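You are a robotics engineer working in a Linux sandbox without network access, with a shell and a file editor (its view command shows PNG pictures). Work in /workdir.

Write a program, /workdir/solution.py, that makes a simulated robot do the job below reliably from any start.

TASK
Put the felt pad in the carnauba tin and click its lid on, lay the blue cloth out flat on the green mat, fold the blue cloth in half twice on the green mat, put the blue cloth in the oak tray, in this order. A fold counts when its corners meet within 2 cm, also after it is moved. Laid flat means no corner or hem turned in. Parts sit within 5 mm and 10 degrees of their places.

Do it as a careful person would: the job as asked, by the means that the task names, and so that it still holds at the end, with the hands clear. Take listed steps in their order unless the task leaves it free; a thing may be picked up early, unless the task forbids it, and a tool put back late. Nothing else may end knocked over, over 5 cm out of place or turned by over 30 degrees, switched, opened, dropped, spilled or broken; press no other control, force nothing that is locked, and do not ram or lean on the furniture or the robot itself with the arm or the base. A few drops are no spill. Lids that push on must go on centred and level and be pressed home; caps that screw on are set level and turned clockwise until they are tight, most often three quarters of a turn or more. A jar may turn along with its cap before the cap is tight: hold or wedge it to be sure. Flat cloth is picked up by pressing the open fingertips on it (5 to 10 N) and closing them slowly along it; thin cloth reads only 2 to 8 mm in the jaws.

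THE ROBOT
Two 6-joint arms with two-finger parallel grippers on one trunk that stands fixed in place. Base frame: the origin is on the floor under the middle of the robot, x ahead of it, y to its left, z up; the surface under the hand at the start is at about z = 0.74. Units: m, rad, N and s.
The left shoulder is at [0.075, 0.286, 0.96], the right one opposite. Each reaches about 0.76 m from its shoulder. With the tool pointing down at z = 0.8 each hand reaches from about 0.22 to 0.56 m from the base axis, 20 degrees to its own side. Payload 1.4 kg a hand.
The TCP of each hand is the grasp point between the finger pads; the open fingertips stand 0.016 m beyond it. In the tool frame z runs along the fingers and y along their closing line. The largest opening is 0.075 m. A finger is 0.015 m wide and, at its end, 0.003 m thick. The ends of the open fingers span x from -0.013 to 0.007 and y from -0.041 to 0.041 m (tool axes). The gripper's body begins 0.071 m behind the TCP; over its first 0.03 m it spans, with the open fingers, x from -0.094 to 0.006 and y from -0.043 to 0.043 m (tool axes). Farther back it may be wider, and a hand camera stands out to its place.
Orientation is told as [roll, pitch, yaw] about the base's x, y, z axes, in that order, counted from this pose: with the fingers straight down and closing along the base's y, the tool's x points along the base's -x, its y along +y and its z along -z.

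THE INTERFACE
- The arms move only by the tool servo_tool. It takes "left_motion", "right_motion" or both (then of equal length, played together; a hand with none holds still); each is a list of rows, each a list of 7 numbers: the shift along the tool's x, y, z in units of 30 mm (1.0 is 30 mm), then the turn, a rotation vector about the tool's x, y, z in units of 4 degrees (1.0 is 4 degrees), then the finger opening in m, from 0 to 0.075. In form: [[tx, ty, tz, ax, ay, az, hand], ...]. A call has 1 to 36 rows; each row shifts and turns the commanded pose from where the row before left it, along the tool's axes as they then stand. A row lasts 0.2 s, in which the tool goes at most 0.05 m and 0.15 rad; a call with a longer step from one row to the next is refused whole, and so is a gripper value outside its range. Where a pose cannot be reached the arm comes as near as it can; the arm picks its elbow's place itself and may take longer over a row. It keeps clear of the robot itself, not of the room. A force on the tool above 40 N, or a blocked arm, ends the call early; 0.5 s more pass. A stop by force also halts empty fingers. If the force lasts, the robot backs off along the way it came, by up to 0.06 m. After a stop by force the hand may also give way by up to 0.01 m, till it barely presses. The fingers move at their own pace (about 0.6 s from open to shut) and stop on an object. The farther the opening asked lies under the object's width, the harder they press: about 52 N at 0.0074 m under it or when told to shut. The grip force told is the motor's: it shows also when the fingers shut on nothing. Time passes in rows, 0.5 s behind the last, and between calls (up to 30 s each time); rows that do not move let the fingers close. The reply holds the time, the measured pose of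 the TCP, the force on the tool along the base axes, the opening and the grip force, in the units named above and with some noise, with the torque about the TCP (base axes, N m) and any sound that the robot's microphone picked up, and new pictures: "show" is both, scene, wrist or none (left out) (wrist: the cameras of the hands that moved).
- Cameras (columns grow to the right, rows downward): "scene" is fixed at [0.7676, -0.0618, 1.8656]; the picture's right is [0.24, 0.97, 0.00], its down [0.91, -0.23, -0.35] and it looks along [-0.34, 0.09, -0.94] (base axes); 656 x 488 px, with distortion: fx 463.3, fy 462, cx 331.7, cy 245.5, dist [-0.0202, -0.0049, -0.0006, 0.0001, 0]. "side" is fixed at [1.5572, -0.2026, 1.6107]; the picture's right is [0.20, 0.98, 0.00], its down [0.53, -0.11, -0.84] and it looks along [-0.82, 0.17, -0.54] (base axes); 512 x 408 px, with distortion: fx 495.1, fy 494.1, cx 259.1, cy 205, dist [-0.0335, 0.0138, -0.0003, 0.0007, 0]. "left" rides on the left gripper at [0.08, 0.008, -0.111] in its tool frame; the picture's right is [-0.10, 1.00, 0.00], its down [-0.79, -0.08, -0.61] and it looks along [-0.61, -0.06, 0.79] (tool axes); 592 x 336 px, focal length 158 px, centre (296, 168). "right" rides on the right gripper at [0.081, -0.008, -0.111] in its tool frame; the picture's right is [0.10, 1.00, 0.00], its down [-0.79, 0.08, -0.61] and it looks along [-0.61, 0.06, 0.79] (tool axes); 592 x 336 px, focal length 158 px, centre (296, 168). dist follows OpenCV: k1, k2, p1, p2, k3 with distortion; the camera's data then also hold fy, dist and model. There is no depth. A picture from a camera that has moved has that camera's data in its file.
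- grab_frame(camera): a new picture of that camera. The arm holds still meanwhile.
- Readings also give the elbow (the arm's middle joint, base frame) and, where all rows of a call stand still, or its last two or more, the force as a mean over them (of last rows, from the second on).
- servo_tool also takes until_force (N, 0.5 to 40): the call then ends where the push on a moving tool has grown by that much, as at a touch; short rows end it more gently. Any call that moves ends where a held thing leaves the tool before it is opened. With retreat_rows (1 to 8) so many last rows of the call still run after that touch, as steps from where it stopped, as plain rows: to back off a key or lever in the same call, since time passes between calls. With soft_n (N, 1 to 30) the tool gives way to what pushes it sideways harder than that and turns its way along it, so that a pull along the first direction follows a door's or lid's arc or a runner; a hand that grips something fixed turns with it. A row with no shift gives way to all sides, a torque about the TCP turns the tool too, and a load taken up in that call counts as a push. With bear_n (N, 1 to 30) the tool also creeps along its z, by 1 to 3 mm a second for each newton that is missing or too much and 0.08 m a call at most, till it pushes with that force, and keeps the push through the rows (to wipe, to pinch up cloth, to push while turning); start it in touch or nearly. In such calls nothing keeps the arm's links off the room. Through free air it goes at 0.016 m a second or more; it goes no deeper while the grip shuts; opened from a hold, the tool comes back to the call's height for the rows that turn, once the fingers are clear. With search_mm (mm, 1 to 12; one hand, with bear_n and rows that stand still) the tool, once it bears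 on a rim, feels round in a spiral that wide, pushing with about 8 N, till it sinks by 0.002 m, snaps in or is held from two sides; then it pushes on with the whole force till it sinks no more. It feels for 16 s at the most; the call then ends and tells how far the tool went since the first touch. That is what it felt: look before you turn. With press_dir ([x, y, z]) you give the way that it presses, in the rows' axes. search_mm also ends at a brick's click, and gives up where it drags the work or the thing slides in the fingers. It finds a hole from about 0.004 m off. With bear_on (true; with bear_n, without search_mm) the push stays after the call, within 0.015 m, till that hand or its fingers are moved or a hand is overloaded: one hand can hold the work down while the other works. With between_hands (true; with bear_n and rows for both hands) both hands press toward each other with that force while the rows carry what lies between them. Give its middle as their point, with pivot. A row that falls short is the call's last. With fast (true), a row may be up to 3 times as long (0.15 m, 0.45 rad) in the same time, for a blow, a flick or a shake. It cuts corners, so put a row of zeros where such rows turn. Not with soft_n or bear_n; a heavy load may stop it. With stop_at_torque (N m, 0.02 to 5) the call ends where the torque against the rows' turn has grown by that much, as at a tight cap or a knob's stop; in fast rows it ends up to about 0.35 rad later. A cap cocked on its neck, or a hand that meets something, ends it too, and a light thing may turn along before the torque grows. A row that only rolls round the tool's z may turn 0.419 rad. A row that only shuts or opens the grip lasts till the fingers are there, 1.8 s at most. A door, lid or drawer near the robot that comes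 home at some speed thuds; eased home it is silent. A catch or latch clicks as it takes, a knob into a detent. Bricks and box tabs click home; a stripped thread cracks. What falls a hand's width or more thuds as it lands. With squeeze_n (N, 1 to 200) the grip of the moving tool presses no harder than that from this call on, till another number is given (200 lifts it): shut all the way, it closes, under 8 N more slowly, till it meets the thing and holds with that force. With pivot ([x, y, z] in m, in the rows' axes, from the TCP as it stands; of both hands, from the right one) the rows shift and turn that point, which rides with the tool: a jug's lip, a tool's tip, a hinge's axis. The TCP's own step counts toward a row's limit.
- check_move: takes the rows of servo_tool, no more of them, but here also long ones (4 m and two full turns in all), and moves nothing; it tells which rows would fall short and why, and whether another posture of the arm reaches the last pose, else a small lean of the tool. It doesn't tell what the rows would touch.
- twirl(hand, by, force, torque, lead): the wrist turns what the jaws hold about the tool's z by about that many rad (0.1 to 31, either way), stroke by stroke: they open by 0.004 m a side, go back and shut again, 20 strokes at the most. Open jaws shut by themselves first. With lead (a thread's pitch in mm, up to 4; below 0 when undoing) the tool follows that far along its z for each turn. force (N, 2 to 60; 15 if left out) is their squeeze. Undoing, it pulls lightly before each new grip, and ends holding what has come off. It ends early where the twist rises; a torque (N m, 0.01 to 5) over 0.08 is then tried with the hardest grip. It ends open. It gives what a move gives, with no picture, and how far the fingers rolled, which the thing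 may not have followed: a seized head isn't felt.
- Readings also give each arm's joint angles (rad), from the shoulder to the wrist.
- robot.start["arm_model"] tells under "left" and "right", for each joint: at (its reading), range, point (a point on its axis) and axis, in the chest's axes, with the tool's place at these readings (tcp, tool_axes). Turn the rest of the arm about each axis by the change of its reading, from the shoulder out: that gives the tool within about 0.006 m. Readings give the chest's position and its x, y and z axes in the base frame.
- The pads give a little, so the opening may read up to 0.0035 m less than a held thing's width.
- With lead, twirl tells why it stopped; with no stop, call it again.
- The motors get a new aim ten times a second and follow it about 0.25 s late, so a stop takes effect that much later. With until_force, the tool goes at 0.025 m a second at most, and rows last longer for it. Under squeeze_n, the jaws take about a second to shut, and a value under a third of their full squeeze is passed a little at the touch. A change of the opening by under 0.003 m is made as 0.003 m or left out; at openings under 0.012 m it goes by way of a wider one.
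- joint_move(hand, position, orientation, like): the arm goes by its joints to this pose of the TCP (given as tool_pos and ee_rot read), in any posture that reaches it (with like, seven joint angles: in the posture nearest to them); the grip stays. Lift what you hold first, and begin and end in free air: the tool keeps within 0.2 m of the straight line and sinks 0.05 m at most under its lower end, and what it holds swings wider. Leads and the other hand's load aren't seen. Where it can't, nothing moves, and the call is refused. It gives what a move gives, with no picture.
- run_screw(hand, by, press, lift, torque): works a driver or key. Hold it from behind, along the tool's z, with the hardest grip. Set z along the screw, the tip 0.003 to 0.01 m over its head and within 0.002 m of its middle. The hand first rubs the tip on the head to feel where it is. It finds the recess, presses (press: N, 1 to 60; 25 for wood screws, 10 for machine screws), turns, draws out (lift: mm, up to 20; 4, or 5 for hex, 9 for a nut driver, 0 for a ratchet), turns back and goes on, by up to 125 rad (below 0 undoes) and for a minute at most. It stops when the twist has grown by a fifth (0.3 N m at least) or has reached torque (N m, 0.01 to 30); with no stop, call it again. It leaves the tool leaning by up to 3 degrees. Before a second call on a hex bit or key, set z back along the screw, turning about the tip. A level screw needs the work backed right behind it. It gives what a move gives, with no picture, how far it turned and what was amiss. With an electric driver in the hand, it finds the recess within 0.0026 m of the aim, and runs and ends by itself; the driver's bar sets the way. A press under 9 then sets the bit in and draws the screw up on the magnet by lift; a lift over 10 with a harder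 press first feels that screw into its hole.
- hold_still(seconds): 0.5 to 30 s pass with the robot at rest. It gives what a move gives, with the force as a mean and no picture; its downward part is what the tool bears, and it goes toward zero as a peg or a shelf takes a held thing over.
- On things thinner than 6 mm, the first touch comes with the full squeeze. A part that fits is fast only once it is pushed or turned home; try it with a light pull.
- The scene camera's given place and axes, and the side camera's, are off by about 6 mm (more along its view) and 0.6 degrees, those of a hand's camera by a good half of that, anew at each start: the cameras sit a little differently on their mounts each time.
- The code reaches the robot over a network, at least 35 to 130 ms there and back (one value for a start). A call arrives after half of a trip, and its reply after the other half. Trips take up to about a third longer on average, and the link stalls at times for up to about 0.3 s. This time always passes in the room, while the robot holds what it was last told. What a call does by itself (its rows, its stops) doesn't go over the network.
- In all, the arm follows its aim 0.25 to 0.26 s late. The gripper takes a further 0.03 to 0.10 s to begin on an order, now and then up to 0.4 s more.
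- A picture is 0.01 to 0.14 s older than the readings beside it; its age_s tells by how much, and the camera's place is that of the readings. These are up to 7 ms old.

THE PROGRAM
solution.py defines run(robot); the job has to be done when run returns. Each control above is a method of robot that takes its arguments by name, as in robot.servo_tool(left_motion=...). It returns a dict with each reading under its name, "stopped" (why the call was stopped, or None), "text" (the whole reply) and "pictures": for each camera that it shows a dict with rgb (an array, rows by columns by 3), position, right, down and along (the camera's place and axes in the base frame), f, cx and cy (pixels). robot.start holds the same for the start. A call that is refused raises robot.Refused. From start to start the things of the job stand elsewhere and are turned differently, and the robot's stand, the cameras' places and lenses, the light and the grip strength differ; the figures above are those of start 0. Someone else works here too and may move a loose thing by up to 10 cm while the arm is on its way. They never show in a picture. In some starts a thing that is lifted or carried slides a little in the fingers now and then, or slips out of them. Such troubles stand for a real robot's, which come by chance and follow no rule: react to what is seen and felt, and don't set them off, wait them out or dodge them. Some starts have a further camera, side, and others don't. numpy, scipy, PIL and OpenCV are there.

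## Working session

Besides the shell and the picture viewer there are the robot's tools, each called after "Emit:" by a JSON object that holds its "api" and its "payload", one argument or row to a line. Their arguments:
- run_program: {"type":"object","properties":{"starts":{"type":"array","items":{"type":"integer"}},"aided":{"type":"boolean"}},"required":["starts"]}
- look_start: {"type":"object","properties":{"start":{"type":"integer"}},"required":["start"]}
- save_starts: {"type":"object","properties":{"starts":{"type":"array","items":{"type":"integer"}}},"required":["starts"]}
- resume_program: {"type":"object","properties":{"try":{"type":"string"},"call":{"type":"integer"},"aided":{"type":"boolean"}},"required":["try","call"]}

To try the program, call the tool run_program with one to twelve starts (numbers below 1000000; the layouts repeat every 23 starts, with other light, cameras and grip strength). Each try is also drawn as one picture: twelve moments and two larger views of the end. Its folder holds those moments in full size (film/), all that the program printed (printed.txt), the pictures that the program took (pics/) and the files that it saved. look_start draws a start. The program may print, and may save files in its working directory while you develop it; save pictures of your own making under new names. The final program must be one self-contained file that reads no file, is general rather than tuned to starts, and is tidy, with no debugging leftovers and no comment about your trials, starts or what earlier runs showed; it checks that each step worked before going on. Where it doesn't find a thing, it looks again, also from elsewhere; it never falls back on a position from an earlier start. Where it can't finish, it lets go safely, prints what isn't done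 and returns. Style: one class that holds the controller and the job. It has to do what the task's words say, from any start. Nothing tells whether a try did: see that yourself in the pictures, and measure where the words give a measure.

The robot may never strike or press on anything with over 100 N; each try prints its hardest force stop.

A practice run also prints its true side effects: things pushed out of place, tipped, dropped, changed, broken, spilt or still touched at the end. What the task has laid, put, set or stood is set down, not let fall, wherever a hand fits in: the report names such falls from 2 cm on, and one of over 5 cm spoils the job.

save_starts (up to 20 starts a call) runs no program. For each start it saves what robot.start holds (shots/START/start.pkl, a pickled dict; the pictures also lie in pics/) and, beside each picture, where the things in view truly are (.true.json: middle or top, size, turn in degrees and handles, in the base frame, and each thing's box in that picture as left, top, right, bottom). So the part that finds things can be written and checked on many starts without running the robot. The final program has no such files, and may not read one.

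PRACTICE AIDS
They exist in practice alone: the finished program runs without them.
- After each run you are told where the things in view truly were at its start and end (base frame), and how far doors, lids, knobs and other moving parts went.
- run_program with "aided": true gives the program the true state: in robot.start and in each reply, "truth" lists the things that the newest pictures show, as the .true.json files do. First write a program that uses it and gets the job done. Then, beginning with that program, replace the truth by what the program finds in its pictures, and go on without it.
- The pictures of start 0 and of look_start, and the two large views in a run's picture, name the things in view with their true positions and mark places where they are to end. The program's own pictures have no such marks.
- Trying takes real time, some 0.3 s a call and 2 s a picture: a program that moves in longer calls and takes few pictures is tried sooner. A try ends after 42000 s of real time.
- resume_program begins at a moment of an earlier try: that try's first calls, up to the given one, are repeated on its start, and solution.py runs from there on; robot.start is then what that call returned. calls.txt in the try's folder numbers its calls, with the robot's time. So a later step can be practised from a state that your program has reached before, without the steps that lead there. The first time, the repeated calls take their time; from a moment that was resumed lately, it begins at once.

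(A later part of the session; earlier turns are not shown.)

```bash
cd /workdir; mkdir -p dev view; cat > dev/ov.py <<'E'
import pickle, json, numpy as np, cv2, os
for s in range(40):
    d=pickle.load(open(f'shots/{s}/start.pkl','rb'))
    t=json.load(open(f'shots/{s}/pics/000_scene.true.json'))['things']
    p=d['pictures']
    print('==',s,list(p), p['scene']['rgb'].shape, np.round(p['scene']['position'],2), round(p['scene']['f']), d['left_tool_pos'], d['right_tool_pos'], d['chest position'], p['left']['rgb'].shape, p['left']['f'])
    if s<25:
      for x in t:
        print('    ',{k:v for k,v in x.items() if k not in('box','corners')})
d=pickle.load(open(f'shots/0/start.pkl','rb'))
for k,v in d.items():
    if k!='pictures': print(k,v)
E
python3 dev/ov.py > view/ov.txt; head -c 29000 view/ov.txt
```

```text
== 0 ['scene', 'right', 'left', 'side'] (488, 656, 3) [ 0.77 -0.06  1.87] 463 [0.265, 0.0642, 0.9736] [0.3, -0.1456, 0.973] [-0.0001, -0.0, 0.96] (336, 592, 3) 157.7
     {'name': 'felt pad', 'centre': [0.379, -0.412, 0.757], 'size': [0.041, 0.041, 0.019], 'yaw': 95.0, 'tilt': 0, 'foot_top_z': [0.748, 0.767]}
     {'name': 'carnauba tin lid', 'centre': [0.506, -0.334, 0.765], 'size': [0.057, 0.056, 0.013], 'yaw': 5.0, 'tilt': 0, 'foot_top_z': [0.758, 0.771]}
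     {'name': 'blue cloth', 'centre': [0.497, 0.381, 0.759], 'top_z': 0.804, 'own_corners': [[0.464, 0.439, 0.741], [0.408, 0.352, 0.753], [0.602, 0.358, 0.741], [0.563, 0.501, 0.741]], 'lies_open': 0.25}
     {'name': 'green mat', 'top': [0.47, 0.02, 0.74], 'size': [0.44, 0.44], 'yaw': -90.0}
     {'name': 'oak tray', 'top': [0.355, -0.394, 0.748], 'size': [0.208, 0.208], 'yaw': 95.0}
     {'name': 'oak tray', 'centre': [0.397, -0.39, 0.756], 'size': [0.228, 0.312, 0.032], 'yaw': 95.0, 'tilt': 0, 'foot_top_z': [0.74, 0.772]}
     {'name': 'carnauba wax tin', 'centre': [0.515, -0.429, 0.769], 'size': [0.052, 0.052, 0.042], 'yaw': 95.0, 'tilt': 0, 'foot_top_z': [0.748, 0.79]}
== 1 ['scene', 'right', 'left', 'side'] (488, 656, 3) [0.46 0.02 1.94] 327 [0.2734, 0.0152, 0.9739] [0.1862, -0.5339, 0.9731] [-0.0, -0.0001, 0.9599] (336, 592, 3) 157.7
     {'name': 'felt pad', 'centre': [0.47, -0.484, 0.757], 'size': [0.041, 0.041, 0.019], 'yaw': -41.0, 'tilt': 0, 'foot_top_z': [0.748, 0.767]}
     {'name': 'carnauba tin lid', 'centre': [0.431, -0.628, 0.765], 'size': [0.057, 0.056, 0.013], 'yaw': -131.0, 'tilt': 0, 'foot_top_z': [0.758, 0.771]}
     {'name': 'blue cloth', 'centre': [0.507, 0.168, 0.761], 'top_z': 0.808, 'own_corners': [[0.46, 0.208, 0.741], [0.419, 0.128, 0.759], [0.609, 0.141, 0.741], [0.541, 0.289, 0.741]], 'lies_open': 0.24}
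     {'name': 'green mat', 'top': [0.52, -0.13, 0.74], 'size': [0.44, 0.44], 'yaw': -90.0}
     {'name': 'oak tray', 'top': [0.499, -0.48, 0.748], 'size': [0.208, 0.208], 'yaw': -41.0}
     {'name': 'carnauba wax tin', 'centre': [0.359, -0.566, 0.769], 'size': [0.052, 0.052, 0.042], 'yaw': -41.0, 'tilt': 0, 'foot_top_z': [0.748, 0.79]}
     {'name': 'oak tray', 'centre': [0.472, -0.512, 0.756], 'size': [0.228, 0.312, 0.032], 'yaw': -41.0, 'tilt': 0, 'foot_top_z': [0.74, 0.772]}
== 2 ['scene', 'right', 'left', 'side'] (488, 656, 3) [0.65 0.09 2.25] 641 [0.2712, -0.0176, 0.9741] [0.331, -0.3905, 0.973] [0.0, -0.0, 0.96] (336, 592, 3) 157.7
     {'name': 'felt pad', 'centre': [0.4, -0.487, 0.757], 'size': [0.041, 0.041, 0.019], 'yaw': -152.0, 'tilt': 0, 'foot_top_z': [0.748, 0.767]}
     {'name': 'carnauba tin lid', 'centre': [0.28, -0.398, 0.765], 'size': [0.057, 0.056, 0.013], 'yaw': 118.0, 'tilt': 0, 'foot_top_z': [0.758, 0.771]}
     {'name': 'blue cloth', 'centre': [0.446, 0.201, 0.76], 'top_z': 0.801, 'own_corners': [[0.408, 0.254, 0.741], [0.347, 0.184, 0.757], [0.532, 0.161, 0.741], [0.526, 0.308, 0.741]], 'lies_open': 0.24}
     {'name': 'green mat', 'top': [0.42, -0.18, 0.74], 'size': [0.44, 0.44], 'yaw': -90.0}
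     {'name': 'oak tray', 'top': [0.392, -0.515, 0.748], 'size': [0.208, 0.208], 'yaw': -152.0}
     {'name': 'carnauba wax tin', 'centre': [0.364, -0.354, 0.769], 'size': [0.052, 0.052, 0.042], 'yaw': -152.0, 'tilt': 0, 'foot_top_z': [0.748, 0.79]}
     {'name': 'oak tray', 'centre': [0.373, -0.478, 0.756], 'size': [0.228, 0.312, 0.032], 'yaw': -152.0, 'tilt': 0, 'foot_top_z': [0.74, 0.772]}
== 3 ['scene', 'right', 'left', 'side'] (488, 656, 3) [ 0.44 -0.09  1.95] 471 [0.2723, -0.0112, 0.9744] [0.158, -0.5453, 1.0326] [0.0001, -0.0001, 0.96] (336, 592, 3) 157.7
     {'name': 'felt pad', 'centre': [0.401, -0.523, 0.757], 'size': [0.041, 0.041, 0.019], 'yaw': -14.0, 'tilt': 0, 'foot_top_z': [0.748, 0.767]}
     {'name': 'carnauba tin lid', 'centre': [0.433, -0.668, 0.765], 'size': [0.057, 0.056, 0.013], 'yaw': -104.0, 'tilt': 0, 'foot_top_z': [0.758, 0.771]}
     {'name': 'blue cloth', 'centre': [0.461, 0.138, 0.758], 'top_z': 0.799, 'own_corners': [[0.41, 0.177, 0.741], [0.369, 0.083, 0.746], [0.565, 0.102, 0.741], [0.507, 0.263, 0.741]], 'lies_open': 0.27}
     {'name': 'green mat', 'top': [0.42, -0.18, 0.74], 'size': [0.44, 0.44], 'yaw': -90.0}
     {'name': 'oak tray', 'top': [0.426, -0.506, 0.748], 'size': [0.208, 0.208], 'yaw': -14.0}
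     {'name': 'carnauba wax tin', 'centre': [0.34, -0.646, 0.769], 'size': [0.052, 0.052, 0.042], 'yaw': -14.0, 'tilt': 0, 'foot_top_z': [0.748, 0.79]}
     {'name': 'oak tray', 'centre': [0.416, -0.547, 0.756], 'size': [0.228, 0.312, 0.032], 'yaw': -14.0, 'tilt': 0, 'foot_top_z': [0.74, 0.772]}
== 4 ['scene', 'right', 'left', 'side'] (488, 656, 3) [0.2  0.12 2.2 ] 631 [0.3046, 0.1336, 0.9733] [0.2605, -0.4682, 0.9721] [0.0, 0.0, 0.96] (336, 592, 3) 157.7
     {'name': 'felt pad', 'centre': [0.512, -0.299, 0.757], 'size': [0.041, 0.041, 0.019], 'yaw': 146.0, 'tilt': 0, 'foot_top_z': [0.748, 0.767]}
     {'name': 'carnauba tin lid', 'centre': [0.533, -0.151, 0.765], 'size': [0.057, 0.056, 0.013], 'yaw': 56.0, 'tilt': 0, 'foot_top_z': [0.758, 0.771]}
     {'name': 'blue cloth', 'centre': [0.575, 0.292, 0.76], 'top_z': 0.814, 'own_corners': [[0.563, 0.361, 0.741], [0.483, 0.311, 0.752], [0.651, 0.264, 0.742], [0.685, 0.324, 0.741]], 'lies_open': 0.22}
     {'name': 'green mat', 'top': [0.52, -0.03, 0.74], 'size': [0.44, 0.44], 'yaw': -90.0}
     {'name': 'oak tray', 'top': [0.484, -0.306, 0.748], 'size': [0.208, 0.208], 'yaw': 146.0}
     {'name': 'oak tray', 'centre': [0.507, -0.271, 0.756], 'size': [0.228, 0.312, 0.032], 'yaw': 146.0, 'tilt': 0, 'foot_top_z': [0.74, 0.772]}
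== 5 ['scene', 'right', 'left', 'side'] (488, 656, 3) [0.6  0.08 1.91] 396 [0.2735, 0.0095, 0.974] [0.1834, -0.5225, 0.9704] [-0.0001, -0.0001, 0.9601] (336, 592, 3) 157.7
     {'name': 'felt pad', 'centre': [0.456, -0.479, 0.757], 'size': [0.041, 0.041, 0.019], 'yaw': -21.0, 'tilt': 0, 'foot_top_z': [0.748, 0.767]}
     {'name': 'carnauba tin lid', 'centre': [0.469, -0.628, 0.765], 'size': [0.057, 0.056, 0.013], 'yaw': -111.0, 'tilt': 0, 'foot_top_z': [0.758, 0.771]}
     {'name': 'blue cloth', 'centre': [0.556, 0.204, 0.76], 'top_z': 0.811, 'own_corners': [[0.527, 0.264, 0.741], [0.475, 0.183, 0.753], [0.625, 0.195, 0.741], [0.6, 0.32, 0.741]], 'lies_open': 0.22}
     {'name': 'green mat', 'top': [0.52, -0.13, 0.74], 'size': [0.44, 0.44], 'yaw': -90.0}
     {'name': 'oak tray', 'top': [0.483, -0.466, 0.748], 'size': [0.208, 0.208], 'yaw': -21.0}
     {'name': 'carnauba wax tin', 'centre': [0.38, -0.594, 0.769], 'size': [0.052, 0.052, 0.042], 'yaw': -21.0, 'tilt': 0, 'foot_top_z': [0.748, 0.79]}
     {'name': 'oak tray', 'centre': [0.468, -0.505, 0.756], 'size': [0.228, 0.312, 0.032], 'yaw': -21.0, 'tilt': 0, 'foot_top_z': [0.74, 0.772]}
== 6 ['scene', 'right', 'left', 'side'] (488, 656, 3) [ 0.7  -0.08  1.84] 452 [0.3117, 0.1179, 0.9736] [0.2585, -0.4671, 0.9716] [0.0001, 0.0, 0.9599] (336, 592, 3) 157.7
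     {'name': 'felt pad', 'centre': [0.442, -0.314, 0.757], 'size': [0.041, 0.041, 0.019], 'yaw': 86.0, 'tilt': 0, 'foot_top_z': [0.748, 0.767]}
     {'name': 'carnauba tin lid', 'centre': [0.579, -0.257, 0.765], 'size': [0.057, 0.056, 0.013], 'yaw': -4.0, 'tilt': 0, 'foot_top_z': [0.758, 0.771]}
     {'name': 'blue cloth', 'centre': [0.55, 0.362, 0.76], 'top_z': 0.803, 'own_corners': [[0.511, 0.409, 0.741], [0.453, 0.322, 0.748], [0.643, 0.351, 0.741], [0.58, 0.49, 0.741]], 'lies_open': 0.23}
     {'name': 'green mat', 'top': [0.47, 0.02, 0.74], 'size': [0.44, 0.44], 'yaw': -90.0}
     {'name': 'oak tray', 'top': [0.421, -0.293, 0.748], 'size': [0.208, 0.208], 'yaw': 86.0}
     {'name': 'oak tray', 'centre': [0.463, -0.295, 0.756], 'size': [0.228, 0.312, 0.032], 'yaw': 86.0, 'tilt': 0, 'foot_top_z': [0.74, 0.772]}
     {'name': 'carnauba wax tin', 'centre': [0.574, -0.352, 0.769], 'size': [0.052, 0.052, 0.042], 'yaw': 86.0, 'tilt': 0, 'foot_top_z': [0.748, 0.79]}
== 7 ['scene', 'right', 'left', 'side'] (488, 656, 3) [ 0.74 -0.28  1.85] 491 [0.2671, 0.0552, 0.9741] [0.2129, -0.5126, 0.9741] [0.0002, -0.0001, 0.9599] (336, 592, 3) 157.7
     {'name': 'felt pad', 'centre': [0.443, -0.473, 0.757], 'size': [0.041, 0.041, 0.019], 'yaw': 91.0, 'tilt': 0, 'foot_top_z': [0.748, 0.767]}
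     {'name': 'carnauba tin lid', 'centre': [0.576, -0.406, 0.765], 'size': [0.057, 0.056, 0.013], 'yaw': 1.0, 'tilt': 0, 'foot_top_z': [0.758, 0.771]}
     {'name': 'blue cloth', 'centre': [0.496, 0.241, 0.758], 'top_z': 0.795, 'own_corners': [[0.444, 0.27, 0.741], [0.416, 0.173, 0.75], [0.589, 0.243, 0.743], [0.544, 0.37, 0.741]], 'lies_open': 0.26}
     {'name': 'green mat', 'top': [0.47, -0.08, 0.74], 'size': [0.44, 0.44], 'yaw': -90.0}
     {'name': 'oak tray', 'top': [0.421, -0.454, 0.748], 'size': [0.208, 0.208], 'yaw': 91.0}
     {'name': 'oak tray', 'centre': [0.463, -0.453, 0.756], 'size': [0.228, 0.312, 0.032], 'yaw': 91.0, 'tilt': 0, 'foot_top_z': [0.74, 0.772]}
     {'name': 'carnauba wax tin', 'centre': [0.578, -0.501, 0.769], 'size': [0.052, 0.052, 0.042], 'yaw': 91.0, 'tilt': 0, 'foot_top_z': [0.748, 0.79]}
== 8 ['scene', 'right', 'left', 'side'] (488, 656, 3) [0.65 0.02 1.91] 449 [0.2678, 0.0545, 0.9738] [0.219, -0.5098, 0.9944] [0.0001, 0.0002, 0.9601] (336, 592, 3) 157.7
     {'name': 'felt pad', 'centre': [0.447, -0.412, 0.757], 'size': [0.041, 0.041, 0.019], 'yaw': -5.0, 'tilt': 0, 'foot_top_z': [0.748, 0.767]}
     {'name': 'carnauba tin lid', 'centre': [0.499, -0.552, 0.765], 'size': [0.057, 0.056, 0.013], 'yaw': -95.0, 'tilt': 0, 'foot_top_z': [0.758, 0.771]}
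     {'name': 'blue cloth', 'centre': [0.511, 0.252, 0.758], 'top_z': 0.799, 'own_corners': [[0.465, 0.295, 0.741], [0.431, 0.206, 0.763], [0.603, 0.267, 0.741], [0.583, 0.37, 0.741]], 'lies_open': 0.25}
     {'name': 'green mat', 'top': [0.47, -0.03, 0.74], 'size': [0.44, 0.44], 'yaw': -90.0}
     {'name': 'oak tray', 'top': [0.469, -0.392, 0.748], 'size': [0.208, 0.208], 'yaw': -5.0}
     {'name': 'carnauba wax tin', 'centre': [0.405, -0.543, 0.769], 'size': [0.052, 0.052, 0.042], 'yaw': -5.0, 'tilt': 0, 'foot_top_z': [0.748, 0.79]}
     {'name': 'oak tray', 'centre': [0.465, -0.434, 0.756], 'size': [0.228, 0.312, 0.032], 'yaw': -5.0, 'tilt': 0, 'foot_top_z': [0.74, 0.772]}
== 9 ['scene', 'right', 'left', 'side'] (488, 656, 3) [0.72 0.04 1.86] 536 [0.2734, 0.012, 0.9737] [0.2044, -0.5183, 0.973] [0.0, -0.0002, 0.96] (336, 592, 3) 157.7
     {'name': 'felt pad', 'centre': [0.369, -0.44, 0.757], 'size': [0.041, 0.041, 0.019], 'yaw': 124.0, 'tilt': 0, 'foot_top_z': [0.748, 0.767]}
     {'name': 'carnauba tin lid', 'centre': [0.442, -0.311, 0.765], 'size': [0.057, 0.056, 0.013], 'yaw': 34.0, 'tilt': 0, 'foot_top_z': [0.758, 0.771]}
     {'name': 'blue cloth', 'centre': [0.417, 0.241, 0.757], 'top_z': 0.804, 'own_corners': [[0.367, 0.282, 0.741], [0.336, 0.194, 0.741], [0.512, 0.245, 0.741], [0.515, 0.334, 0.741]], 'lies_open': 0.27}
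     {'name': 'green mat', 'top': [0.42, -0.13, 0.74], 'size': [0.44, 0.44], 'yaw': -90.0}
     {'name': 'oak tray', 'top': [0.339, -0.436, 0.748], 'size': [0.208, 0.208], 'yaw': 124.0}
     {'name': 'oak tray', 'centre': [0.374, -0.412, 0.756], 'size': [0.228, 0.312, 0.032], 'yaw': 124.0, 'tilt': 0, 'foot_top_z': [0.74, 0.772]}
     {'name': 'carnauba wax tin', 'centre': [0.496, -0.389, 0.769], 'size': [0.052, 0.052, 0.042], 'yaw': 124.0, 'tilt': 0, 'foot_top_z': [0.748, 0.79]}
== 10 ['scene', 'right', 'left', 'side'] (488, 656, 3) [0.5  0.02 1.9 ] 387 [0.271, 0.0119, 0.9735] [0.2027, -0.5185, 0.9937] [-0.0002, 0.0001, 0.9599] (336, 592, 3) 157.7
     {'name': 'felt pad', 'centre': [0.414, -0.396, 0.757], 'size': [0.041, 0.041, 0.019], 'yaw': 37.0, 'tilt': 0, 'foot_top_z': [0.748, 0.767]}
     {'name': 'carnauba tin lid', 'centre': [0.546, -0.465, 0.765], 'size': [0.057, 0.056, 0.013], 'yaw': -53.0, 'tilt': 0, 'foot_top_z': [0.758, 0.771]}
     {'name': 'blue cloth', 'centre': [0.516, 0.184, 0.759], 'top_z': 0.805, 'own_corners': [[0.48, 0.238, 0.741], [0.416, 0.174, 0.743], [0.593, 0.182, 0.741], [0.618, 0.275, 0.741]], 'lies_open': 0.23}
     {'name': 'green mat', 'top': [0.47, -0.13, 0.74], 'size': [0.44, 0.44], 'yaw': -90.0}
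     {'name': 'oak tray', 'top': [0.417, -0.366, 0.748], 'size': [0.208, 0.208], 'yaw': 37.0}
     {'name': 'carnauba wax tin', 'centre': [0.47, -0.521, 0.769], 'size': [0.052, 0.052, 0.042], 'yaw': 37.0, 'tilt': 0, 'foot_top_z': [0.748, 0.79]}
     {'name': 'oak tray', 'centre': [0.442, -0.4, 0.756], 'size': [0.228, 0.312, 0.032], 'yaw': 37.0, 'tilt': 0, 'foot_top_z': [0.74, 0.772]}
== 11 ['scene', 'right', 'left', 'side'] (488, 656, 3) [0.53 0.01 1.88] 457 [0.2973, 0.1526, 0.973] [0.2646, -0.4611, 0.9723] [-0.0001, 0.0, 0.9599] (336, 592, 3) 157.7
     {'name': 'felt pad', 'centre': [0.442, -0.253, 0.757], 'size': [0.041, 0.041, 0.019], 'yaw': 67.0, 'tilt': 0, 'foot_top_z': [0.748, 0.767]}
     {'name': 'carnauba tin lid', 'centre': [0.59, -0.246, 0.765], 'size': [0.057, 0.056, 0.013], 'yaw': -23.0, 'tilt': 0, 'foot_top_z': [0.758, 0.771]}
     {'name': 'blue cloth', 'centre': [0.518, 0.39, 0.757], 'top_z': 0.801, 'own_corners': [[0.458, 0.41, 0.741], [0.441, 0.318, 0.75], [0.608, 0.396, 0.741], [0.552, 0.52, 0.745]], 'lies_open': 0.24}
     {'name': 'green mat', 'top': [0.47, 0.02, 0.74], 'size': [0.44, 0.44], 'yaw': -90.0}
     {'name': 'oak tray', 'top': [0.429, -0.226, 0.748], 'size': [0.208, 0.208], 'yaw': 67.0}
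     {'name': 'oak tray', 'centre': [0.468, -0.242, 0.756], 'size': [0.228, 0.312, 0.032], 'yaw': 67.0, 'tilt': 0, 'foot_top_z': [0.74, 0.772]}
     {'name': 'carnauba wax tin', 'centre': [0.553, -0.333, 0.769], 'size': [0.052, 0.052, 0.042], 'yaw': 67.0, 'tilt': 0, 'foot_top_z': [0.748, 0.79]}
== 12 ['scene', 'right', 'left', 'side'] (488, 656, 3) [0.56 0.07 1.87] 496 [0.314, 0.1097, 0.9735] [0.2355, -0.4877, 1.0186] [-0.0001, 0.0001, 0.96] (336, 592, 3) 157.7
     {'name': 'felt pad', 'centre': [0.382, -0.345, 0.757], 'size': [0.041, 0.041, 0.019], 'yaw': 147.0, 'tilt': 0, 'foot_top_z': [0.748, 0.767]}
     {'name': 'carnauba tin lid', 'centre': [0.4, -0.197, 0.765], 'size': [0.057, 0.056, 0.013], 'yaw': 57.0, 'tilt': 0, 'foot_top_z': [0.758, 0.771]}
     {'name': 'blue cloth', 'centre': [0.4, 0.231, 0.76], 'top_z': 0.799, 'own_corners': [[0.376, 0.287, 0.741], [0.306, 0.224, 0.741], [0.427, 0.244, 0.786], [0.46, 0.341, 0.741]], 'lies_open': 0.21}
     {'name': 'green mat', 'top': [0.42, -0.08, 0.74], 'size': [0.44, 0.44], 'yaw': -90.0}
     {'name': 'oak tray', 'top': [0.353, -0.352, 0.748], 'size': [0.208, 0.208], 'yaw': 147.0}
     {'name': 'oak tray', 'centre': [0.376, -0.317, 0.756], 'size': [0.228, 0.312, 0.032], 'yaw': 147.0, 'tilt': 0, 'foot_top_z': [0.74, 0.772]}
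     {'name': 'carnauba wax tin', 'centre': [0.48, -0.248, 0.769], 'size': [0.052, 0.052, 0.042], 'yaw': 147.0, 'tilt': 0, 'foot_top_z': [0.748, 0.79]}
== 13 ['scene', 'right', 'left', 'side'] (488, 656, 3) [ 0.77 -0.23  2.18] 641 [0.2726, -0.0087, 0.9745] [0.2943, -0.2628, 1.0113] [-0.0001, -0.0001, 0.96] (336, 592, 3) 157.7
     {'name': 'felt pad', 'centre': [0.328, -0.411, 0.757], 'size': [0.041, 0.041, 0.019], 'yaw': -20.0, 'tilt': 0, 'foot_top_z': [0.748, 0.767]}
     {'name': 'carnauba tin lid', 'centre': [0.343, -0.559, 0.765], 'size': [0.057, 0.056, 0.013], 'yaw': -110.0, 'tilt': 0, 'foot_top_z': [0.758, 0.771]}
     {'name': 'blue cloth', 'centre': [0.406, 0.218, 0.76], 'top_z': 0.8, 'own_corners': [[0.371, 0.271, 0.741], [0.316, 0.19, 0.751], [0.481, 0.223, 0.741], [0.467, 0.327, 0.741]], 'lies_open': 0.22}
     {'name': 'green mat', 'top': [0.42, -0.13, 0.74], 'size': [0.44, 0.44], 'yaw': -90.0}
     {'name': 'oak tray', 'top': [0.354, -0.397, 0.748], 'size': [0.208, 0.208], 'yaw': -20.0}
     {'name': 'oak tray', 'centre': [0.34, -0.436, 0.756], 'size': [0.228, 0.312, 0.032], 'yaw': -20.0, 'tilt': 0, 'foot_top_z': [0.74, 0.772]}
     {'name': 'carnauba wax tin', 'centre': [0.254, -0.526, 0.769], 'size': [0.052, 0.052, 0.042], 'yaw': -20.0, 'tilt': 0, 'foot_top_z': [0.748, 0.79]}
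== 14 ['scene', 'right', 'left', 'side'] (488, 656, 3) [0.6  0.05 1.94] 494 [0.2531, 0.0993, 1.02] [0.2525, -0.4801, 0.9732] [0.0, -0.0003, 0.9601] (336, 592, 3) 157.7
     {'name': 'felt pad', 'centre': [0.479, -0.42, 0.757], 'size': [0.041, 0.041, 0.019], 'yaw': 168.0, 'tilt': 0, 'foot_top_z': [0.748, 0.767]}
     {'name': 'carnauba tin lid', 'centre': [0.444, -0.275, 0.765], 'size': [0.057, 0.056, 0.013], 'yaw': 78.0, 'tilt': 0, 'foot_top_z': [0.758, 0.771]}
     {'name': 'blue cloth', 'centre': [0.562, 0.357, 0.758], 'top_z': 0.797, 'own_corners': [[0.541, 0.427, 0.741], [0.474, 0.355, 0.743], [0.642, 0.36, 0.741], [0.65, 0.439, 0.741]], 'lies_open': 0.23}
     {'name': 'green mat', 'top': [0.52, 0.02, 0.74], 'size': [0.44, 0.44], 'yaw': -90.0}
     {'name': 'oak tray', 'top': [0.455, -0.437, 0.748], 'size': [0.208, 0.208], 'yaw': 168.0}
     {'name': 'oak tray', 'centre': [0.464, -0.396, 0.756], 'size': [0.228, 0.312, 0.032], 'yaw': 168.0, 'tilt': 0, 'foot_top_z': [0.74, 0.772]}
     {'name': 'carnauba wax tin', 'centre': [0.537, -0.296, 0.769], 'size': [0.052, 0.052, 0.042], 'yaw': 168.0, 'tilt': 0, 'foot_top_z': [0.748, 0.79]}
== 15 ['scene', 'right', 'left', 'side'] (488, 656, 3) [0.55 0.18 1.9 ] 370 [0.3114, 0.1169, 0.9734] [0.2443, -0.482, 0.9716] [0.0001, 0.0002, 0.9601] (336, 592, 3) 157.7
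     {'name': 'felt pad', 'centre': [0.542, -0.405, 0.757], 'size': [0.041, 0.041, 0.019], 'yaw': 150.0, 'tilt': 0, 'foot_top_z': [0.748, 0.767]}
     {'name': 'carnauba tin lid', 'centre': [0.552, -0.257, 0.765], 'size': [0.057, 0.056, 0.013], 'yaw': 60.0, 'tilt': 0, 'foot_top_z': [0.758, 0.771]}
     {'name': 'blue cloth', 'centre': [0.541, 0.337, 0.76], 'top_z': 0.81, 'own_corners': [[0.52, 0.39, 0.741], [0.455, 0.349, 0.757], [0.607, 0.346, 0.743], [0.605, 0.453, 0.741]], 'lies_open': 0.22}
     {'name': 'green mat', 'top': [0.52, -0.03, 0.74], 'size': [0.44, 0.44], 'yaw': -90.0}
     {'name': 'oak tray', 'top': [0.514, -0.415, 0.748], 'size': [0.208, 0.208], 'yaw': 150.0}
     {'name': 'oak tray', 'centre': [0.535, -0.378, 0.756], 'size': [0.228, 0.312, 0.032], 'yaw': 150.0, 'tilt': 0, 'foot_top_z': [0.74, 0.772]}
== 16 ['scene', 'right', 'left', 'side'] (488, 656, 3) [ 0.47 -0.3   1.86] 434 [0.2707, 0.0387, 0.974] [0.2224, -0.5063, 0.9727] [-0.0, 0.0001, 0.9599] (336, 592, 3) 157.7
     {'name': 'felt pad', 'centre': [0.563, -0.334, 0.757], 'size': [0.041, 0.041, 0.019], 'yaw': -63.0, 'tilt': 0, 'foot_top_z': [0.748, 0.767]}
     {'name': 'carnauba tin lid', 'centre': [0.472, -0.453, 0.765], 'size': [0.057, 0.056, 0.013], 'yaw': -153.0, 'tilt': 0, 'foot_top_z': [0.758, 0.771]}
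     {'name': 'blue cloth', 'centre': [0.628, 0.244, 0.757], 'top_z': 0.799, 'own_corners': [[0.571, 0.268, 0.741], [0.553, 0.182, 0.758], [0.742, 0.267, 0.741], [0.665, 0.367, 0.741]], 'lies_open': 0.27}
     {'name': 'green mat', 'top': [0.57, -0.13, 0.74], 'size': [0.44, 0.44], 'yaw': -90.0}
     {'name': 'oak tray', 'top': [0.591, -0.342, 0.748], 'size': [0.208, 0.208], 'yaw': -63.0}
     {'name': 'carnauba wax tin', 'centre': [0.43, -0.368, 0.769], 'size': [0.052, 0.052, 0.042], 'yaw': -63.0, 'tilt': 0, 'foot_top_z': [0.748, 0.79]}
     {'name': 'oak tray', 'centre': [0.554, -0.361, 0.756], 'size': [0.228, 0.312, 0.032], 'yaw': -63.0, 'tilt': 0, 'foot_top_z': [0.74, 0.772]}
== 17 ['scene', 'right', 'left', 'side'] (488, 656, 3) [ 0.59 -0.4   1.81] 443 [0.2668, 0.0537, 0.9735] [0.2385, -0.4938, 0.9723] [0.0, 0.0, 0.9598] (336, 592, 3) 157.7
     {'name': 'felt pad', 'centre': [0.519, -0.381, 0.757], 'size': [0.041, 0.041, 0.019], 'yaw': 158.0, 'tilt': 0, 'foot_top_z': [0.748, 0.767]}
     {'name': 'carnauba tin lid', 'centre': [0.508, -0.233, 0.765], 'size': [0.057, 0.056, 0.013], 'yaw': 68.0, 'tilt': 0, 'foot_top_z': [0.758, 0.771]}
     {'name': 'blue cloth', 'centre': [0.437, 0.286, 0.759], 'top_z': 0.803, 'own_corners': [[0.415, 0.345, 0.741], [0.347, 0.279, 0.747], [0.501, 0.28, 0.741], [0.501, 0.408, 0.741]], 'lies_open': 0.22}
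     {'name': 'green mat', 'top': [0.47, -0.08, 0.74], 'size': [0.44, 0.44], 'yaw': -90.0}
     {'name': 'oak tray', 'top': [0.492, -0.394, 0.748], 'size': [0.208, 0.208], 'yaw': 158.0}
     {'name': 'oak tray', 'centre': [0.508, -0.355, 0.756], 'size': [0.228, 0.312, 0.032], 'yaw': 158.0, 'tilt': 0, 'foot_top_z': [0.74, 0.772]}
== 18 ['scene', 'right', 'left', 'side'] (488, 656, 3) [ 0.29 -0.09  2.26] 641 [0.2689, 0.0534, 0.9738] [0.2103, -0.5194, 0.9732] [-0.0, 0.0001, 0.96] (336, 592, 3) 157.7
     {'name': 'felt pad', 'centre': [0.5, -0.459, 0.757], 'size': [0.041, 0.041, 0.019], 'yaw': -164.0, 'tilt': 0, 'foot_top_z': [0.748, 0.767]}
     {'name': 'carnauba tin lid', 'centre': [0.4, -0.348, 0.765], 'size': [0.057, 0.056, 0.013], 'yaw': 106.0, 'tilt': 0, 'foot_top_z': [0.758, 0.771]}
     {'name': 'blue cloth', 'centre': [0.447, 0.22, 0.759], 'top_z': 0.8, 'own_corners': [[0.404, 0.268, 0.741], [0.353, 0.187, 0.743], [0.542, 0.179, 0.741], [0.535, 0.324, 0.741]], 'lies_open': 0.27}
     {'name': 'green mat', 'top': [0.47, -0.13, 0.74], 'size': [0.44, 0.44], 'yaw': -90.0}
     {'name': 'oak tray', 'top': [0.487, -0.486, 0.748], 'size': [0.208, 0.208], 'yaw': -164.0}
     {'name': 'oak tray', 'centre': [0.475, -0.445, 0.756], 'size': [0.228, 0.312, 0.032], 'yaw': -164.0, 'tilt': 0, 'foot_top_z': [0.74, 0.772]}
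     {'name': 'carnauba wax tin', 'centre': [0.491, -0.322, 0.769], 'size': [0.052, 0.052, 0.042], 'yaw': -164.0, 'tilt': 0, 'foot_top_z': [0.748, 0.79]}
== 19 ['scene', 'right', 'left', 'side'] (488, 656, 3) [ 0.46 -0.03  1.9 ] 382 [0.269, 0.0501, 0.974] [0.2159, -0.5108, 1.0249] [-0.0001, -0.0001, 0.9597] (336, 592, 3) 157.7
     {'name': 'felt pad', 'centre': [0.569, -0.421, 0.757], 'size': [0.041, 0.041, 0.019], 'yaw': -125.0, 'tilt': 0, 'foot_top_z': [0.748, 0.767]}
     {'name': 'carnauba tin lid', 'centre': [0.422, -0.398, 0.765], 'size': [0.057, 0.056, 0.013], 'yaw': 145.0, 'tilt': 0, 'foot_top_z': [0.758, 0.771]}
     {'name': 'blue cloth', 'centre': [0.524, 0.27, 0.759], 'top_z': 0.805, 'own_corners': [[0.464, 0.305, 0.741], [0.443, 0.212, 0.759], [0.613, 0.292, 0.741], [0.567, 0.392, 0.741]], 'lies_open': 0.26}
     {'name': 'green mat', 'top': [0.52, -0.13, 0.74], 'size': [0.44, 0.44], 'yaw': -90.0}
     {'name': 'oak tray', 'top': [0.575, -0.45, 0.748], 'size': [0.208, 0.208], 'yaw': -125.0}
     {'name': 'carnauba wax tin', 'centre': [0.476, -0.32, 0.769], 'size': [0.052, 0.052, 0.042], 'yaw': -125.0, 'tilt': 0, 'foot_top_z': [0.748, 0.79]}
     {'name': 'oak tray', 'centre': [0.541, -0.426, 0.756], 'size': [0.228, 0.312, 0.032], 'yaw': -125.0, 'tilt': 0, 'foot_top_z': [0.74, 0.772]}
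== 20 ['scene', 'right', 'left', 'side'] (488, 656, 3) [ 0.55 -0.31  1.86] 446 [0.2737, 0.0094, 0.9742] [0.1885, -0.5256, 0.972] [-0.0, -0.0002, 0.9599] (336, 592, 3) 157.7
     {'name': 'felt pad', 'centre': [0.476, -0.414, 0.757], 'size': [0.041, 0.041, 0.019], 'yaw': -8.0, 'tilt': 0, 'foot_top_z': [0.748, 0.767]}
     {'name': 'carnauba tin lid', 'centre': [0.521, -0.556, 0.765], 'size': [0.057, 0.056, 0.013], 'yaw': -98.0, 'tilt': 0, 'foot_top_z': [0.758, 0.771]}
     {'name': 'blue cloth', 'centre': [0.5, 0.167, 0.758], 'top_z': 0.805, 'own_corners': [[0.441, 0.196, 0.741], [0.417, 0.104, 0.746], [0.614, 0.184, 0.741], [0.529, 0.294, 0.741]], 'lies_open': 0.28}
     {'name': 'green mat', 'top': [0.52, -0.18, 0.74], 'size': [0.44, 0.44], 'yaw': -90.0}
     {'name': 'oak tray', 'top': [0.499, -0.395, 0.748], 'size': [0.208, 0.208], 'yaw': -8.0}
     {'name': 'carnauba wax tin', 'centre': [0.427, -0.542, 0.769], 'size': [0.052, 0.052, 0.042], 'yaw': -8.0, 'tilt': 0, 'foot_top_z': [0.748, 0.79]}
     {'name': 'oak tray', 'centre': [0.493, -0.437, 0.756], 'size': [0.228, 0.312, 0.032], 'yaw': -8.0, 'tilt': 0, 'foot_top_z': [0.74, 0.772]}
== 21 ['scene', 'right', 'left', 'side'] (488, 656, 3) [0.18 0.1  1.86] 459 [0.2697, 0.0488, 0.9739] [0.223, -0.5006, 1.0219] [0.0001, -0.0001, 0.9601] (336, 592, 3) 157.7
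     {'name': 'felt pad', 'centre': [0.504, -0.333, 0.757], 'size': [0.041, 0.041, 0.019], 'yaw': -21.0, 'tilt': 0, 'foot_top_z': [0.748, 0.767]}
     {'name': 'carnauba tin lid', 'centre': [0.517, -0.482, 0.765], 'size': [0.057, 0.056, 0.013], 'yaw': -111.0, 'tilt': 0, 'foot_top_z': [0.758, 0.771]}
     {'name': 'blue cloth', 'centre': [0.523, 0.199, 0.757], 'top_z': 0.794, 'own_corners': [[0.497, 0.255, 0.741], [0.431, 0.195, 0.761], [0.625, 0.15, 0.743], [0.619, 0.284, 0.741]], 'lies_open': 0.26}
     {'name': 'green mat', 'top': [0.52, -0.08, 0.74], 'size': [0.44, 0.44], 'yaw': -90.0}
     {'name': 'oak tray', 'top': [0.531, -0.32, 0.748], 'size': [0.208, 0.208], 'yaw': -21.0}
     {'name': 'carnauba wax tin', 'centre': [0.428, -0.448, 0.769], 'size': [0.052, 0.052, 0.042], 'yaw': -21.0, 'tilt': 0, 'foot_top_z': [0.748, 0.79]}
     {'name': 'oak tray', 'centre': [0.516, -0.359, 0.756], 'size': [0.228, 0.312, 0.032], 'yaw': -21.0, 'tilt': 0, 'foot_top_z': [0.74, 0.772]}
== 22 ['scene', 'right', 'left', 'side'] (488, 656, 3) [ 0.41 -0.01  1.9 ] 478 [0.2731, 0.022, 0.9739] [0.2219, -0.5081, 0.9729] [-0.0, -0.0, 0.9599] (336, 592, 3) 157.7
     {'name': 'felt pad', 'centre': [0.46, -0.38, 0.757], 'size': [0.041, 0.041, 0.019], 'yaw': 28.0, 'tilt': 0, 'foot_top_z': [0.748, 0.767]}
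     {'name': 'carnauba tin lid', 'centre': [0.58, -0.468, 0.765], 'size': [0.057, 0.056, 0.013], 'yaw': -62.0, 'tilt': 0, 'foot_top_z': [0.758, 0.771]}
     {'name': 'blue cloth', 'centre': [0.541, 0.28, 0.759], 'top_z': 0.818, 'own_corners': [[0.508, 0.339, 0.741], [0.457, 0.274, 0.753], [0.629, 0.248, 0.741], [0.631, 0.371, 0.753]], 'lies_open': 0.22}
     {'name': 'green mat', 'top': [0.52, -0.08, 0.74], 'size': [0.44, 0.44], 'yaw': -90.0}
     {'name': 'oak tray', 'top': [0.467, -0.351, 0.748], 'size': [0.208, 0.208], 'yaw': 28.0}
     {'name': 'carnauba wax tin', 'centre': [0.496, -0.512, 0.769], 'size': [0.052, 0.052, 0.042], 'yaw': 28.0, 'tilt': 0, 'foot_top_z': [0.748, 0.79]}
     {'name': 'oak tray', 'centre': [0.487, -0.388, 0.756], 'size': [0.228, 0.312, 0.032], 'yaw': 28.0, 'tilt': 0, 'foot_top_z': [0.74, 0.772]}
== 23 ['scene', 'right', 'left', 'side'] (488, 656, 3) [ 0.56 -0.23  1.9 ] 441 [0.2645, 0.0709, 1.0105] [0.3022, -0.1409, 0.9931] [0.0001, -0.0002, 0.9599] (336, 592, 3) 157.7
     {'name': 'felt pad', 'centre': [0.379, -0.412, 0.757], 'size': [0.041, 0.041, 0.019], 'yaw': 95.0, 'tilt': 0, 'foot_top_z': [0.748, 0.767]}
     {'name': 'carnauba tin lid', 'centre': [0.506, -0.334, 0.765], 'size': [0.057, 0.056, 0.013], 'yaw': 5.0, 'tilt': 0, 'foot_top_z': [0.758, 0.771]}
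     {'name': 'blue cloth', 'centre': [0.497, 0.381, 0.759], 'top_z': 0.804, 'own_corners': [[0.464, 0.439, 0.741], [0.408, 0.352, 0.753], [0.602, 0.358, 0.741], [0.563, 0.501, 0.741]], 'lies_open': 0.25}
     {'name': 'green mat', 'top': [0.47, 0.02, 0.74], 'size': [0.44, 0.44], 'yaw': -90.0}
     {'name': 'oak tray', 'top': [0.355, -0.394, 0.748], 'size': [0.208, 0.208], 'yaw': 95.0}
     {'name': 'oak tray', 'centre': [0.397, -0.39, 0.756], 'size': [0.228, 0.312, 0.032], 'yaw': 95.0, 'tilt': 0, 'foot_top_z': [0.74, 0.772]}
     {'name': 'carnauba wax tin', 'centre': [0.515, -0.429, 0.769], 'size': [0.052, 0.052, 0.042], 'yaw': 95.0, 'tilt': 0, 'foot_top_z': [0.748, 0.79]}
== 24 ['scene', 'right', 'left', 'side'] (488, 656, 3) [ 0.49 -0.17  1.94] 494 [0.2718, 0.0328, 0.9737] [0.1867, -0.5278, 0.9729] [-0.0001, 0.0, 0.96] (336, 592, 3) 157.7
     {'name': 'felt pad', 'centre': [0.47, -0.484, 0.757], 'size': [0.041, 0.041, 0.019], 'yaw': -41.0, 'tilt': 0, 'foot_top_z': [0.748, 0.767]}
     {'name': 'carnauba tin lid', 'centre': [0.431, -0.628, 0.765], 'size': [0.057, 0.056, 0.013], 'yaw': -131.0, 'tilt': 0, 'foot_top_z': [0.758, 0.771]}
     {'name': 'blue cloth', 'centre': [0.507, 0.168, 0.761], 'top_z': 0.808, 'own_corners': [[0.46, 0.208, 0.741], [0.419, 0.128, 0.759], [0.609, 0.141, 0.741], [0.541, 0.289, 0.741]], 'lies_open': 0.24}
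     {'name': 'green mat', 'top': [0.52, -0.13, 0.74], 'size': [0.44, 0.44], 'yaw': -90.0}
     {'name': 'oak tray', 'top': [0.499, -0.48, 0.748], 'size': [0.208, 0.208], 'yaw': -41.0}
     {'name': 'carnauba wax tin', 'centre': [0.359, -0.566, 0.769], 'size': [0.052, 0.052, 0.042], 'yaw': -41.0, 'tilt': 0, 'foot_top_z': [0.748, 0.79]}
     {'name': 'oak tray', 'centre': [0.472, -0.512, 0.756], 'size': [0.228, 0.312, 0.032], 'yaw': -41.0, 'tilt': 0, 'foot_top_z': [0.74, 0.772]}
== 25 ['scene', 'right', 'left', 'side'] (488, 656, 3) [ 0.66 -0.24  1.9 ] 542 [0.2709, -0.0222, 0.9741] [0.2923, -0.2643, 1.0202] [-0.0, 0.0, 0.9602] (336, 592, 3) 157.7
== 26 ['scene', 'right', 'left', 'side'] (488, 656, 3) [ 0.38 -0.06  1.95] 322 [0.2694, -0.0463, 0.9746] [0.1589, -0.541, 0.9726] [-0.0001, -0.0001, 0.96] (336, 592, 3) 157.7
== 27 ['scene', 'right', 'left', 'side'] (488, 656, 3) [ 0.66 -0.05  1.87] 532 [0.2572, 0.0891, 1.0151] [0.2602, -0.4673, 0.9713] [-0.0001, 0.0001, 0.96] (336, 592, 3) 157.7
== 28 ['scene', 'right', 'left', 'side'] (488, 656, 3) [ 0.46 -
```

```bash
cd /workdir; tail -c 5200 view/ov.txt; cat > dev/mont.py <<'E'
import sys, cv2, numpy as np
def montage(files, cols, scale=1.0, out='view/m.png', labels=None):
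    ims=[cv2.imread(f) if isinstance(f,str) else f for f in files]
    ims=[cv2.resize(i,None,fx=scale,fy=scale,interpolation=cv2.INTER_AREA if scale<1 else cv2.INTER_CUBIC) for i in ims]
    h=max(i.shape[0] for i in ims); w=max(i.shape[1] for i in ims)
    rows=(len(ims)+cols-1)//cols
    M=np.zeros((rows*h,cols*w,3),np.uint8)
    for k,i in enumerate(ims):
        if labels: cv2.putText(i,str(labels[k]),(3,14),0,0.5,(0,0,255),1,cv2.LINE_AA)
        M[k//cols*h:k//cols*h+i.shape[0],k%cols*w:k%cols*w+i.shape[1]]=i
    cv2.imwrite(out,M)
if __name__=='__main__':
    montage(sys.argv[4:],int(sys.argv[2]),float(sys.argv[3]),sys.argv[1],labels=[f.split('/')[-1][:-4] for f in sys.argv[4:]])
E
python3 dev/mont.py view/m.png 4 0.6 $(for s in 1 2 3 4 5 9 12 13 15 16 21 26; do echo shots/$s/pics/000_scene.png; done)
```

```text
92, 3) 157.7
== 27 ['scene', 'right', 'left', 'side'] (488, 656, 3) [ 0.66 -0.05  1.87] 532 [0.2572, 0.0891, 1.0151] [0.2602, -0.4673, 0.9713] [-0.0001, 0.0001, 0.96] (336, 592, 3) 157.7
== 28 ['scene', 'right', 'left', 'side'] (488, 656, 3) [ 0.46 -0.32  1.92] 380 [0.2716, -0.0165, 0.974] [0.1874, -0.5336, 0.9718] [0.0001, -0.0, 0.9601] (336, 592, 3) 157.7
== 29 ['scene', 'right', 'left', 'side'] (488, 656, 3) [ 0.5  -0.1   1.88] 398 [0.3171, 0.1019, 0.9736] [0.2603, -0.4694, 1.0131] [-0.0001, -0.0001, 0.96] (336, 592, 3) 157.7
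== 30 ['scene', 'right', 'left', 'side'] (488, 656, 3) [0.48 0.03 1.92] 355 [0.2728, 0.021, 0.974] [0.2128, -0.5112, 0.9721] [-0.0002, -0.0001, 0.9599] (336, 592, 3) 157.7
== 31 ['scene', 'right', 'left', 'side'] (488, 656, 3) [0.73 0.22 1.86] 439 [0.2724, 0.0243, 0.974] [0.2174, -0.509, 1.0332] [-0.0, -0.0001, 0.96] (336, 592, 3) 157.7
== 32 ['scene', 'right', 'left', 'side'] (488, 656, 3) [ 0.55 -0.25  1.9 ] 529 [0.2719, 0.0309, 0.9738] [0.2047, -0.5188, 1.0281] [-0.0001, 0.0001, 0.96] (336, 592, 3) 157.7
== 33 ['scene', 'right', 'left', 'side'] (488, 656, 3) [0.38 0.03 1.89] 360 [0.2744, 0.0226, 0.9739] [0.2019, -0.5174, 0.9714] [-0.0, -0.0, 0.9599] (336, 592, 3) 157.7
== 34 ['scene', 'right', 'left', 'side'] (488, 656, 3) [ 0.56 -0.25  2.2 ] 590 [0.3126, 0.1148, 0.9732] [0.2647, -0.4602, 0.9717] [0.0001, -0.0002, 0.9601] (336, 592, 3) 157.7
== 35 ['scene', 'right', 'left', 'side'] (488, 656, 3) [0.9  0.02 2.13] 641 [0.2626, 0.076, 1.0091] [0.2974, -0.148, 0.9729] [-0.0, 0.0001, 0.9602] (336, 592, 3) 157.7
== 36 ['scene', 'right', 'left', 'side'] (488, 656, 3) [ 0.55 -0.07  1.89] 456 [0.2727, 0.0179, 0.9739] [0.2913, -0.2658, 0.973] [0.0002, -0.0, 0.96] (336, 592, 3) 157.7
== 37 ['scene', 'right', 'left', 'side'] (488, 656, 3) [ 0.87 -0.01  1.87] 482 [0.3201, 0.0973, 0.9731] [0.2524, -0.4776, 1.0001] [0.0, -0.0001, 0.9599] (336, 592, 3) 157.7
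== 38 ['scene', 'right', 'left', 'side'] (488, 656, 3) [ 0.74 -0.32  1.85] 530 [0.3085, 0.1247, 0.9731] [0.2456, -0.4839, 1.0266] [-0.0001, 0.0001, 0.96] (336, 592, 3) 157.7
== 39 ['scene', 'right', 'left', 'side'] (488, 656, 3) [0.49 0.07 1.89] 345 [0.2711, 0.0349, 0.9741] [0.2211, -0.5059, 0.9746] [-0.0, 0.0002, 0.9601] (336, 592, 3) 157.7
stopped None
text time_s: 0.0
left_tool_pos: [0.265, 0.0642, 0.9736]
left_ee_rot: [-0.005, 0.0, -0.004]
left_wrist_force: [0.1, 0.0, -0.8]
left_ft_torque: [0.02, -0.04, 0.0]
left_gripper_width: 0.075
left_grasp_force: 0.1
left_joint angles: [0.756, 0.269, 0.0, 1.545, 1.325, 1.567, 0.754]
left_elbow: [0.126, 0.238, 1.2148]
right_tool_pos: [0.3, -0.1456, 0.973]
right_ee_rot: [0.003, 0.002, 0.002]
right_wrist_force: [-0.1, -0.3, 0.2]
right_ft_torque: [0.0, 0.01, -0.01]
right_gripper_width: 0.075
right_grasp_force: 0.1
right_joint angles: [0.497, 0.194, 0.0, 1.639, 1.307, 1.567, 0.496]
right_elbow: [0.122, -0.2659, 1.2189]
chest position: [-0.0001, -0.0, 0.96]
chest axes: [[1.0, -0.0004, 0.0], [0.0004, 1.0, 0.0], [0.0, 0.0, 1.0]]
time_s 0.0
left_tool_pos [0.265, 0.0642, 0.9736]
left_ee_rot [-0.005, 0.0, -0.004]
left_wrist_force [0.1, 0.0, -0.8]
left_ft_torque [0.02, -0.04, 0.0]
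left_gripper_width 0.075
left_grasp_force 0.1
left_joint angles [0.756, 0.269, 0.0, 1.545, 1.325, 1.567, 0.754]
left_elbow [0.126, 0.238, 1.2148]
right_tool_pos [0.3, -0.1456, 0.973]
right_ee_rot [0.003, 0.002, 0.002]
right_wrist_force [-0.1, -0.3, 0.2]
right_ft_torque [0.0, 0.01, -0.01]
right_gripper_width 0.075
right_grasp_force 0.1
right_joint angles [0.497, 0.194, 0.0, 1.639, 1.307, 1.567, 0.496]
right_elbow [0.122, -0.2659, 1.2189]
chest position [-0.0001, -0.0, 0.96]
chest axes [[1.0, -0.0004, 0.0], [0.0004, 1.0, 0.0], [0.0, 0.0, 1.0]]
arm_model {'left': {'at': [0.75625, 0.26843, 0.00017, 1.54531, 1.32488, 1.56678, 0.75311], 'range': [[-2.58309, 3.01942], [-1.53589, 2.05949], [0.0, 0.0], [0.03491, 3.05433], [-1.53589, 1.53589], [0.03491, 3.10669], [-2.05949, 2.05949]], 'point': [[0.06, 0.3, -0.0409], [0.0745, 0.2863, 0.0], [0.0745, 0.2863, 0.0], [0.1255, 0.2382, 0.2545], [0.3089, 0.0651, 0.2539], [0.3378, 0.0379, 0.18], [0.3091, 0.0648, 0.1446]], 'axis': [[0.0, 0.0, -1.0], [0.6863, 0.7274, 0.0], [0.0, 0.0, 0.0], [0.6863, 0.7274, 0.0], [0.6863, 0.7274, 0.0], [0.7274, -0.6863, 0.003], [0.0006, 0.0049, 1.0]], 'slides': [False, False, False, False, False, False, False], 'tcp': [0.265, 0.0643, 0.0136], 'tool_axes': [[-1.0, 0.0032, 0.0005], [0.0032, 1.0, -0.0049], [-0.0006, -0.0049, -1.0]]}, 'right': {'at': [0.4969, 0.19426, 0.0, 1.63921, 1.3069, 1.56661, 0.49498], 'range': [[-2.58309, 3.01942], [-1.53589, 2.05949], [0.0, 0.0], [0.03491, 3.05433], [-1.53589, 1.53589], [0.03491, 3.10669], [-2.05949, 2.05949]], 'point': [[0.06, -0.3, -0.0409], [0.0776, -0.2904, 0.0], [0.0776, -0.2904, 0.0], [0.1224, -0.2661, 0.259], [0.3441, -0.1459, 0.2533], [0.3789, -0.1271, 0.1794], [0.3441, -0.1457, 0.144]], 'axis': [[0.0, 0.0, 1.0], [-0.4768, 0.879, 0.0], [0.0, 0.0, 0.0], [-0.4768, 0.879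, 0.0], [-0.4768, 0.879, 0.0], [-0.879, -0.4768, -0.0011], [-0.001, 0.0042, -1.0]], 'slides': [False, False, False, False, False, False, False], 'tcp': [0.3, -0.1453, 0.0131], 'tool_axes': [[-1.0, -0.002, 0.001], [-0.002, 1.0, 0.0042], [-0.001, 0.0042, -1.0]]}}
```

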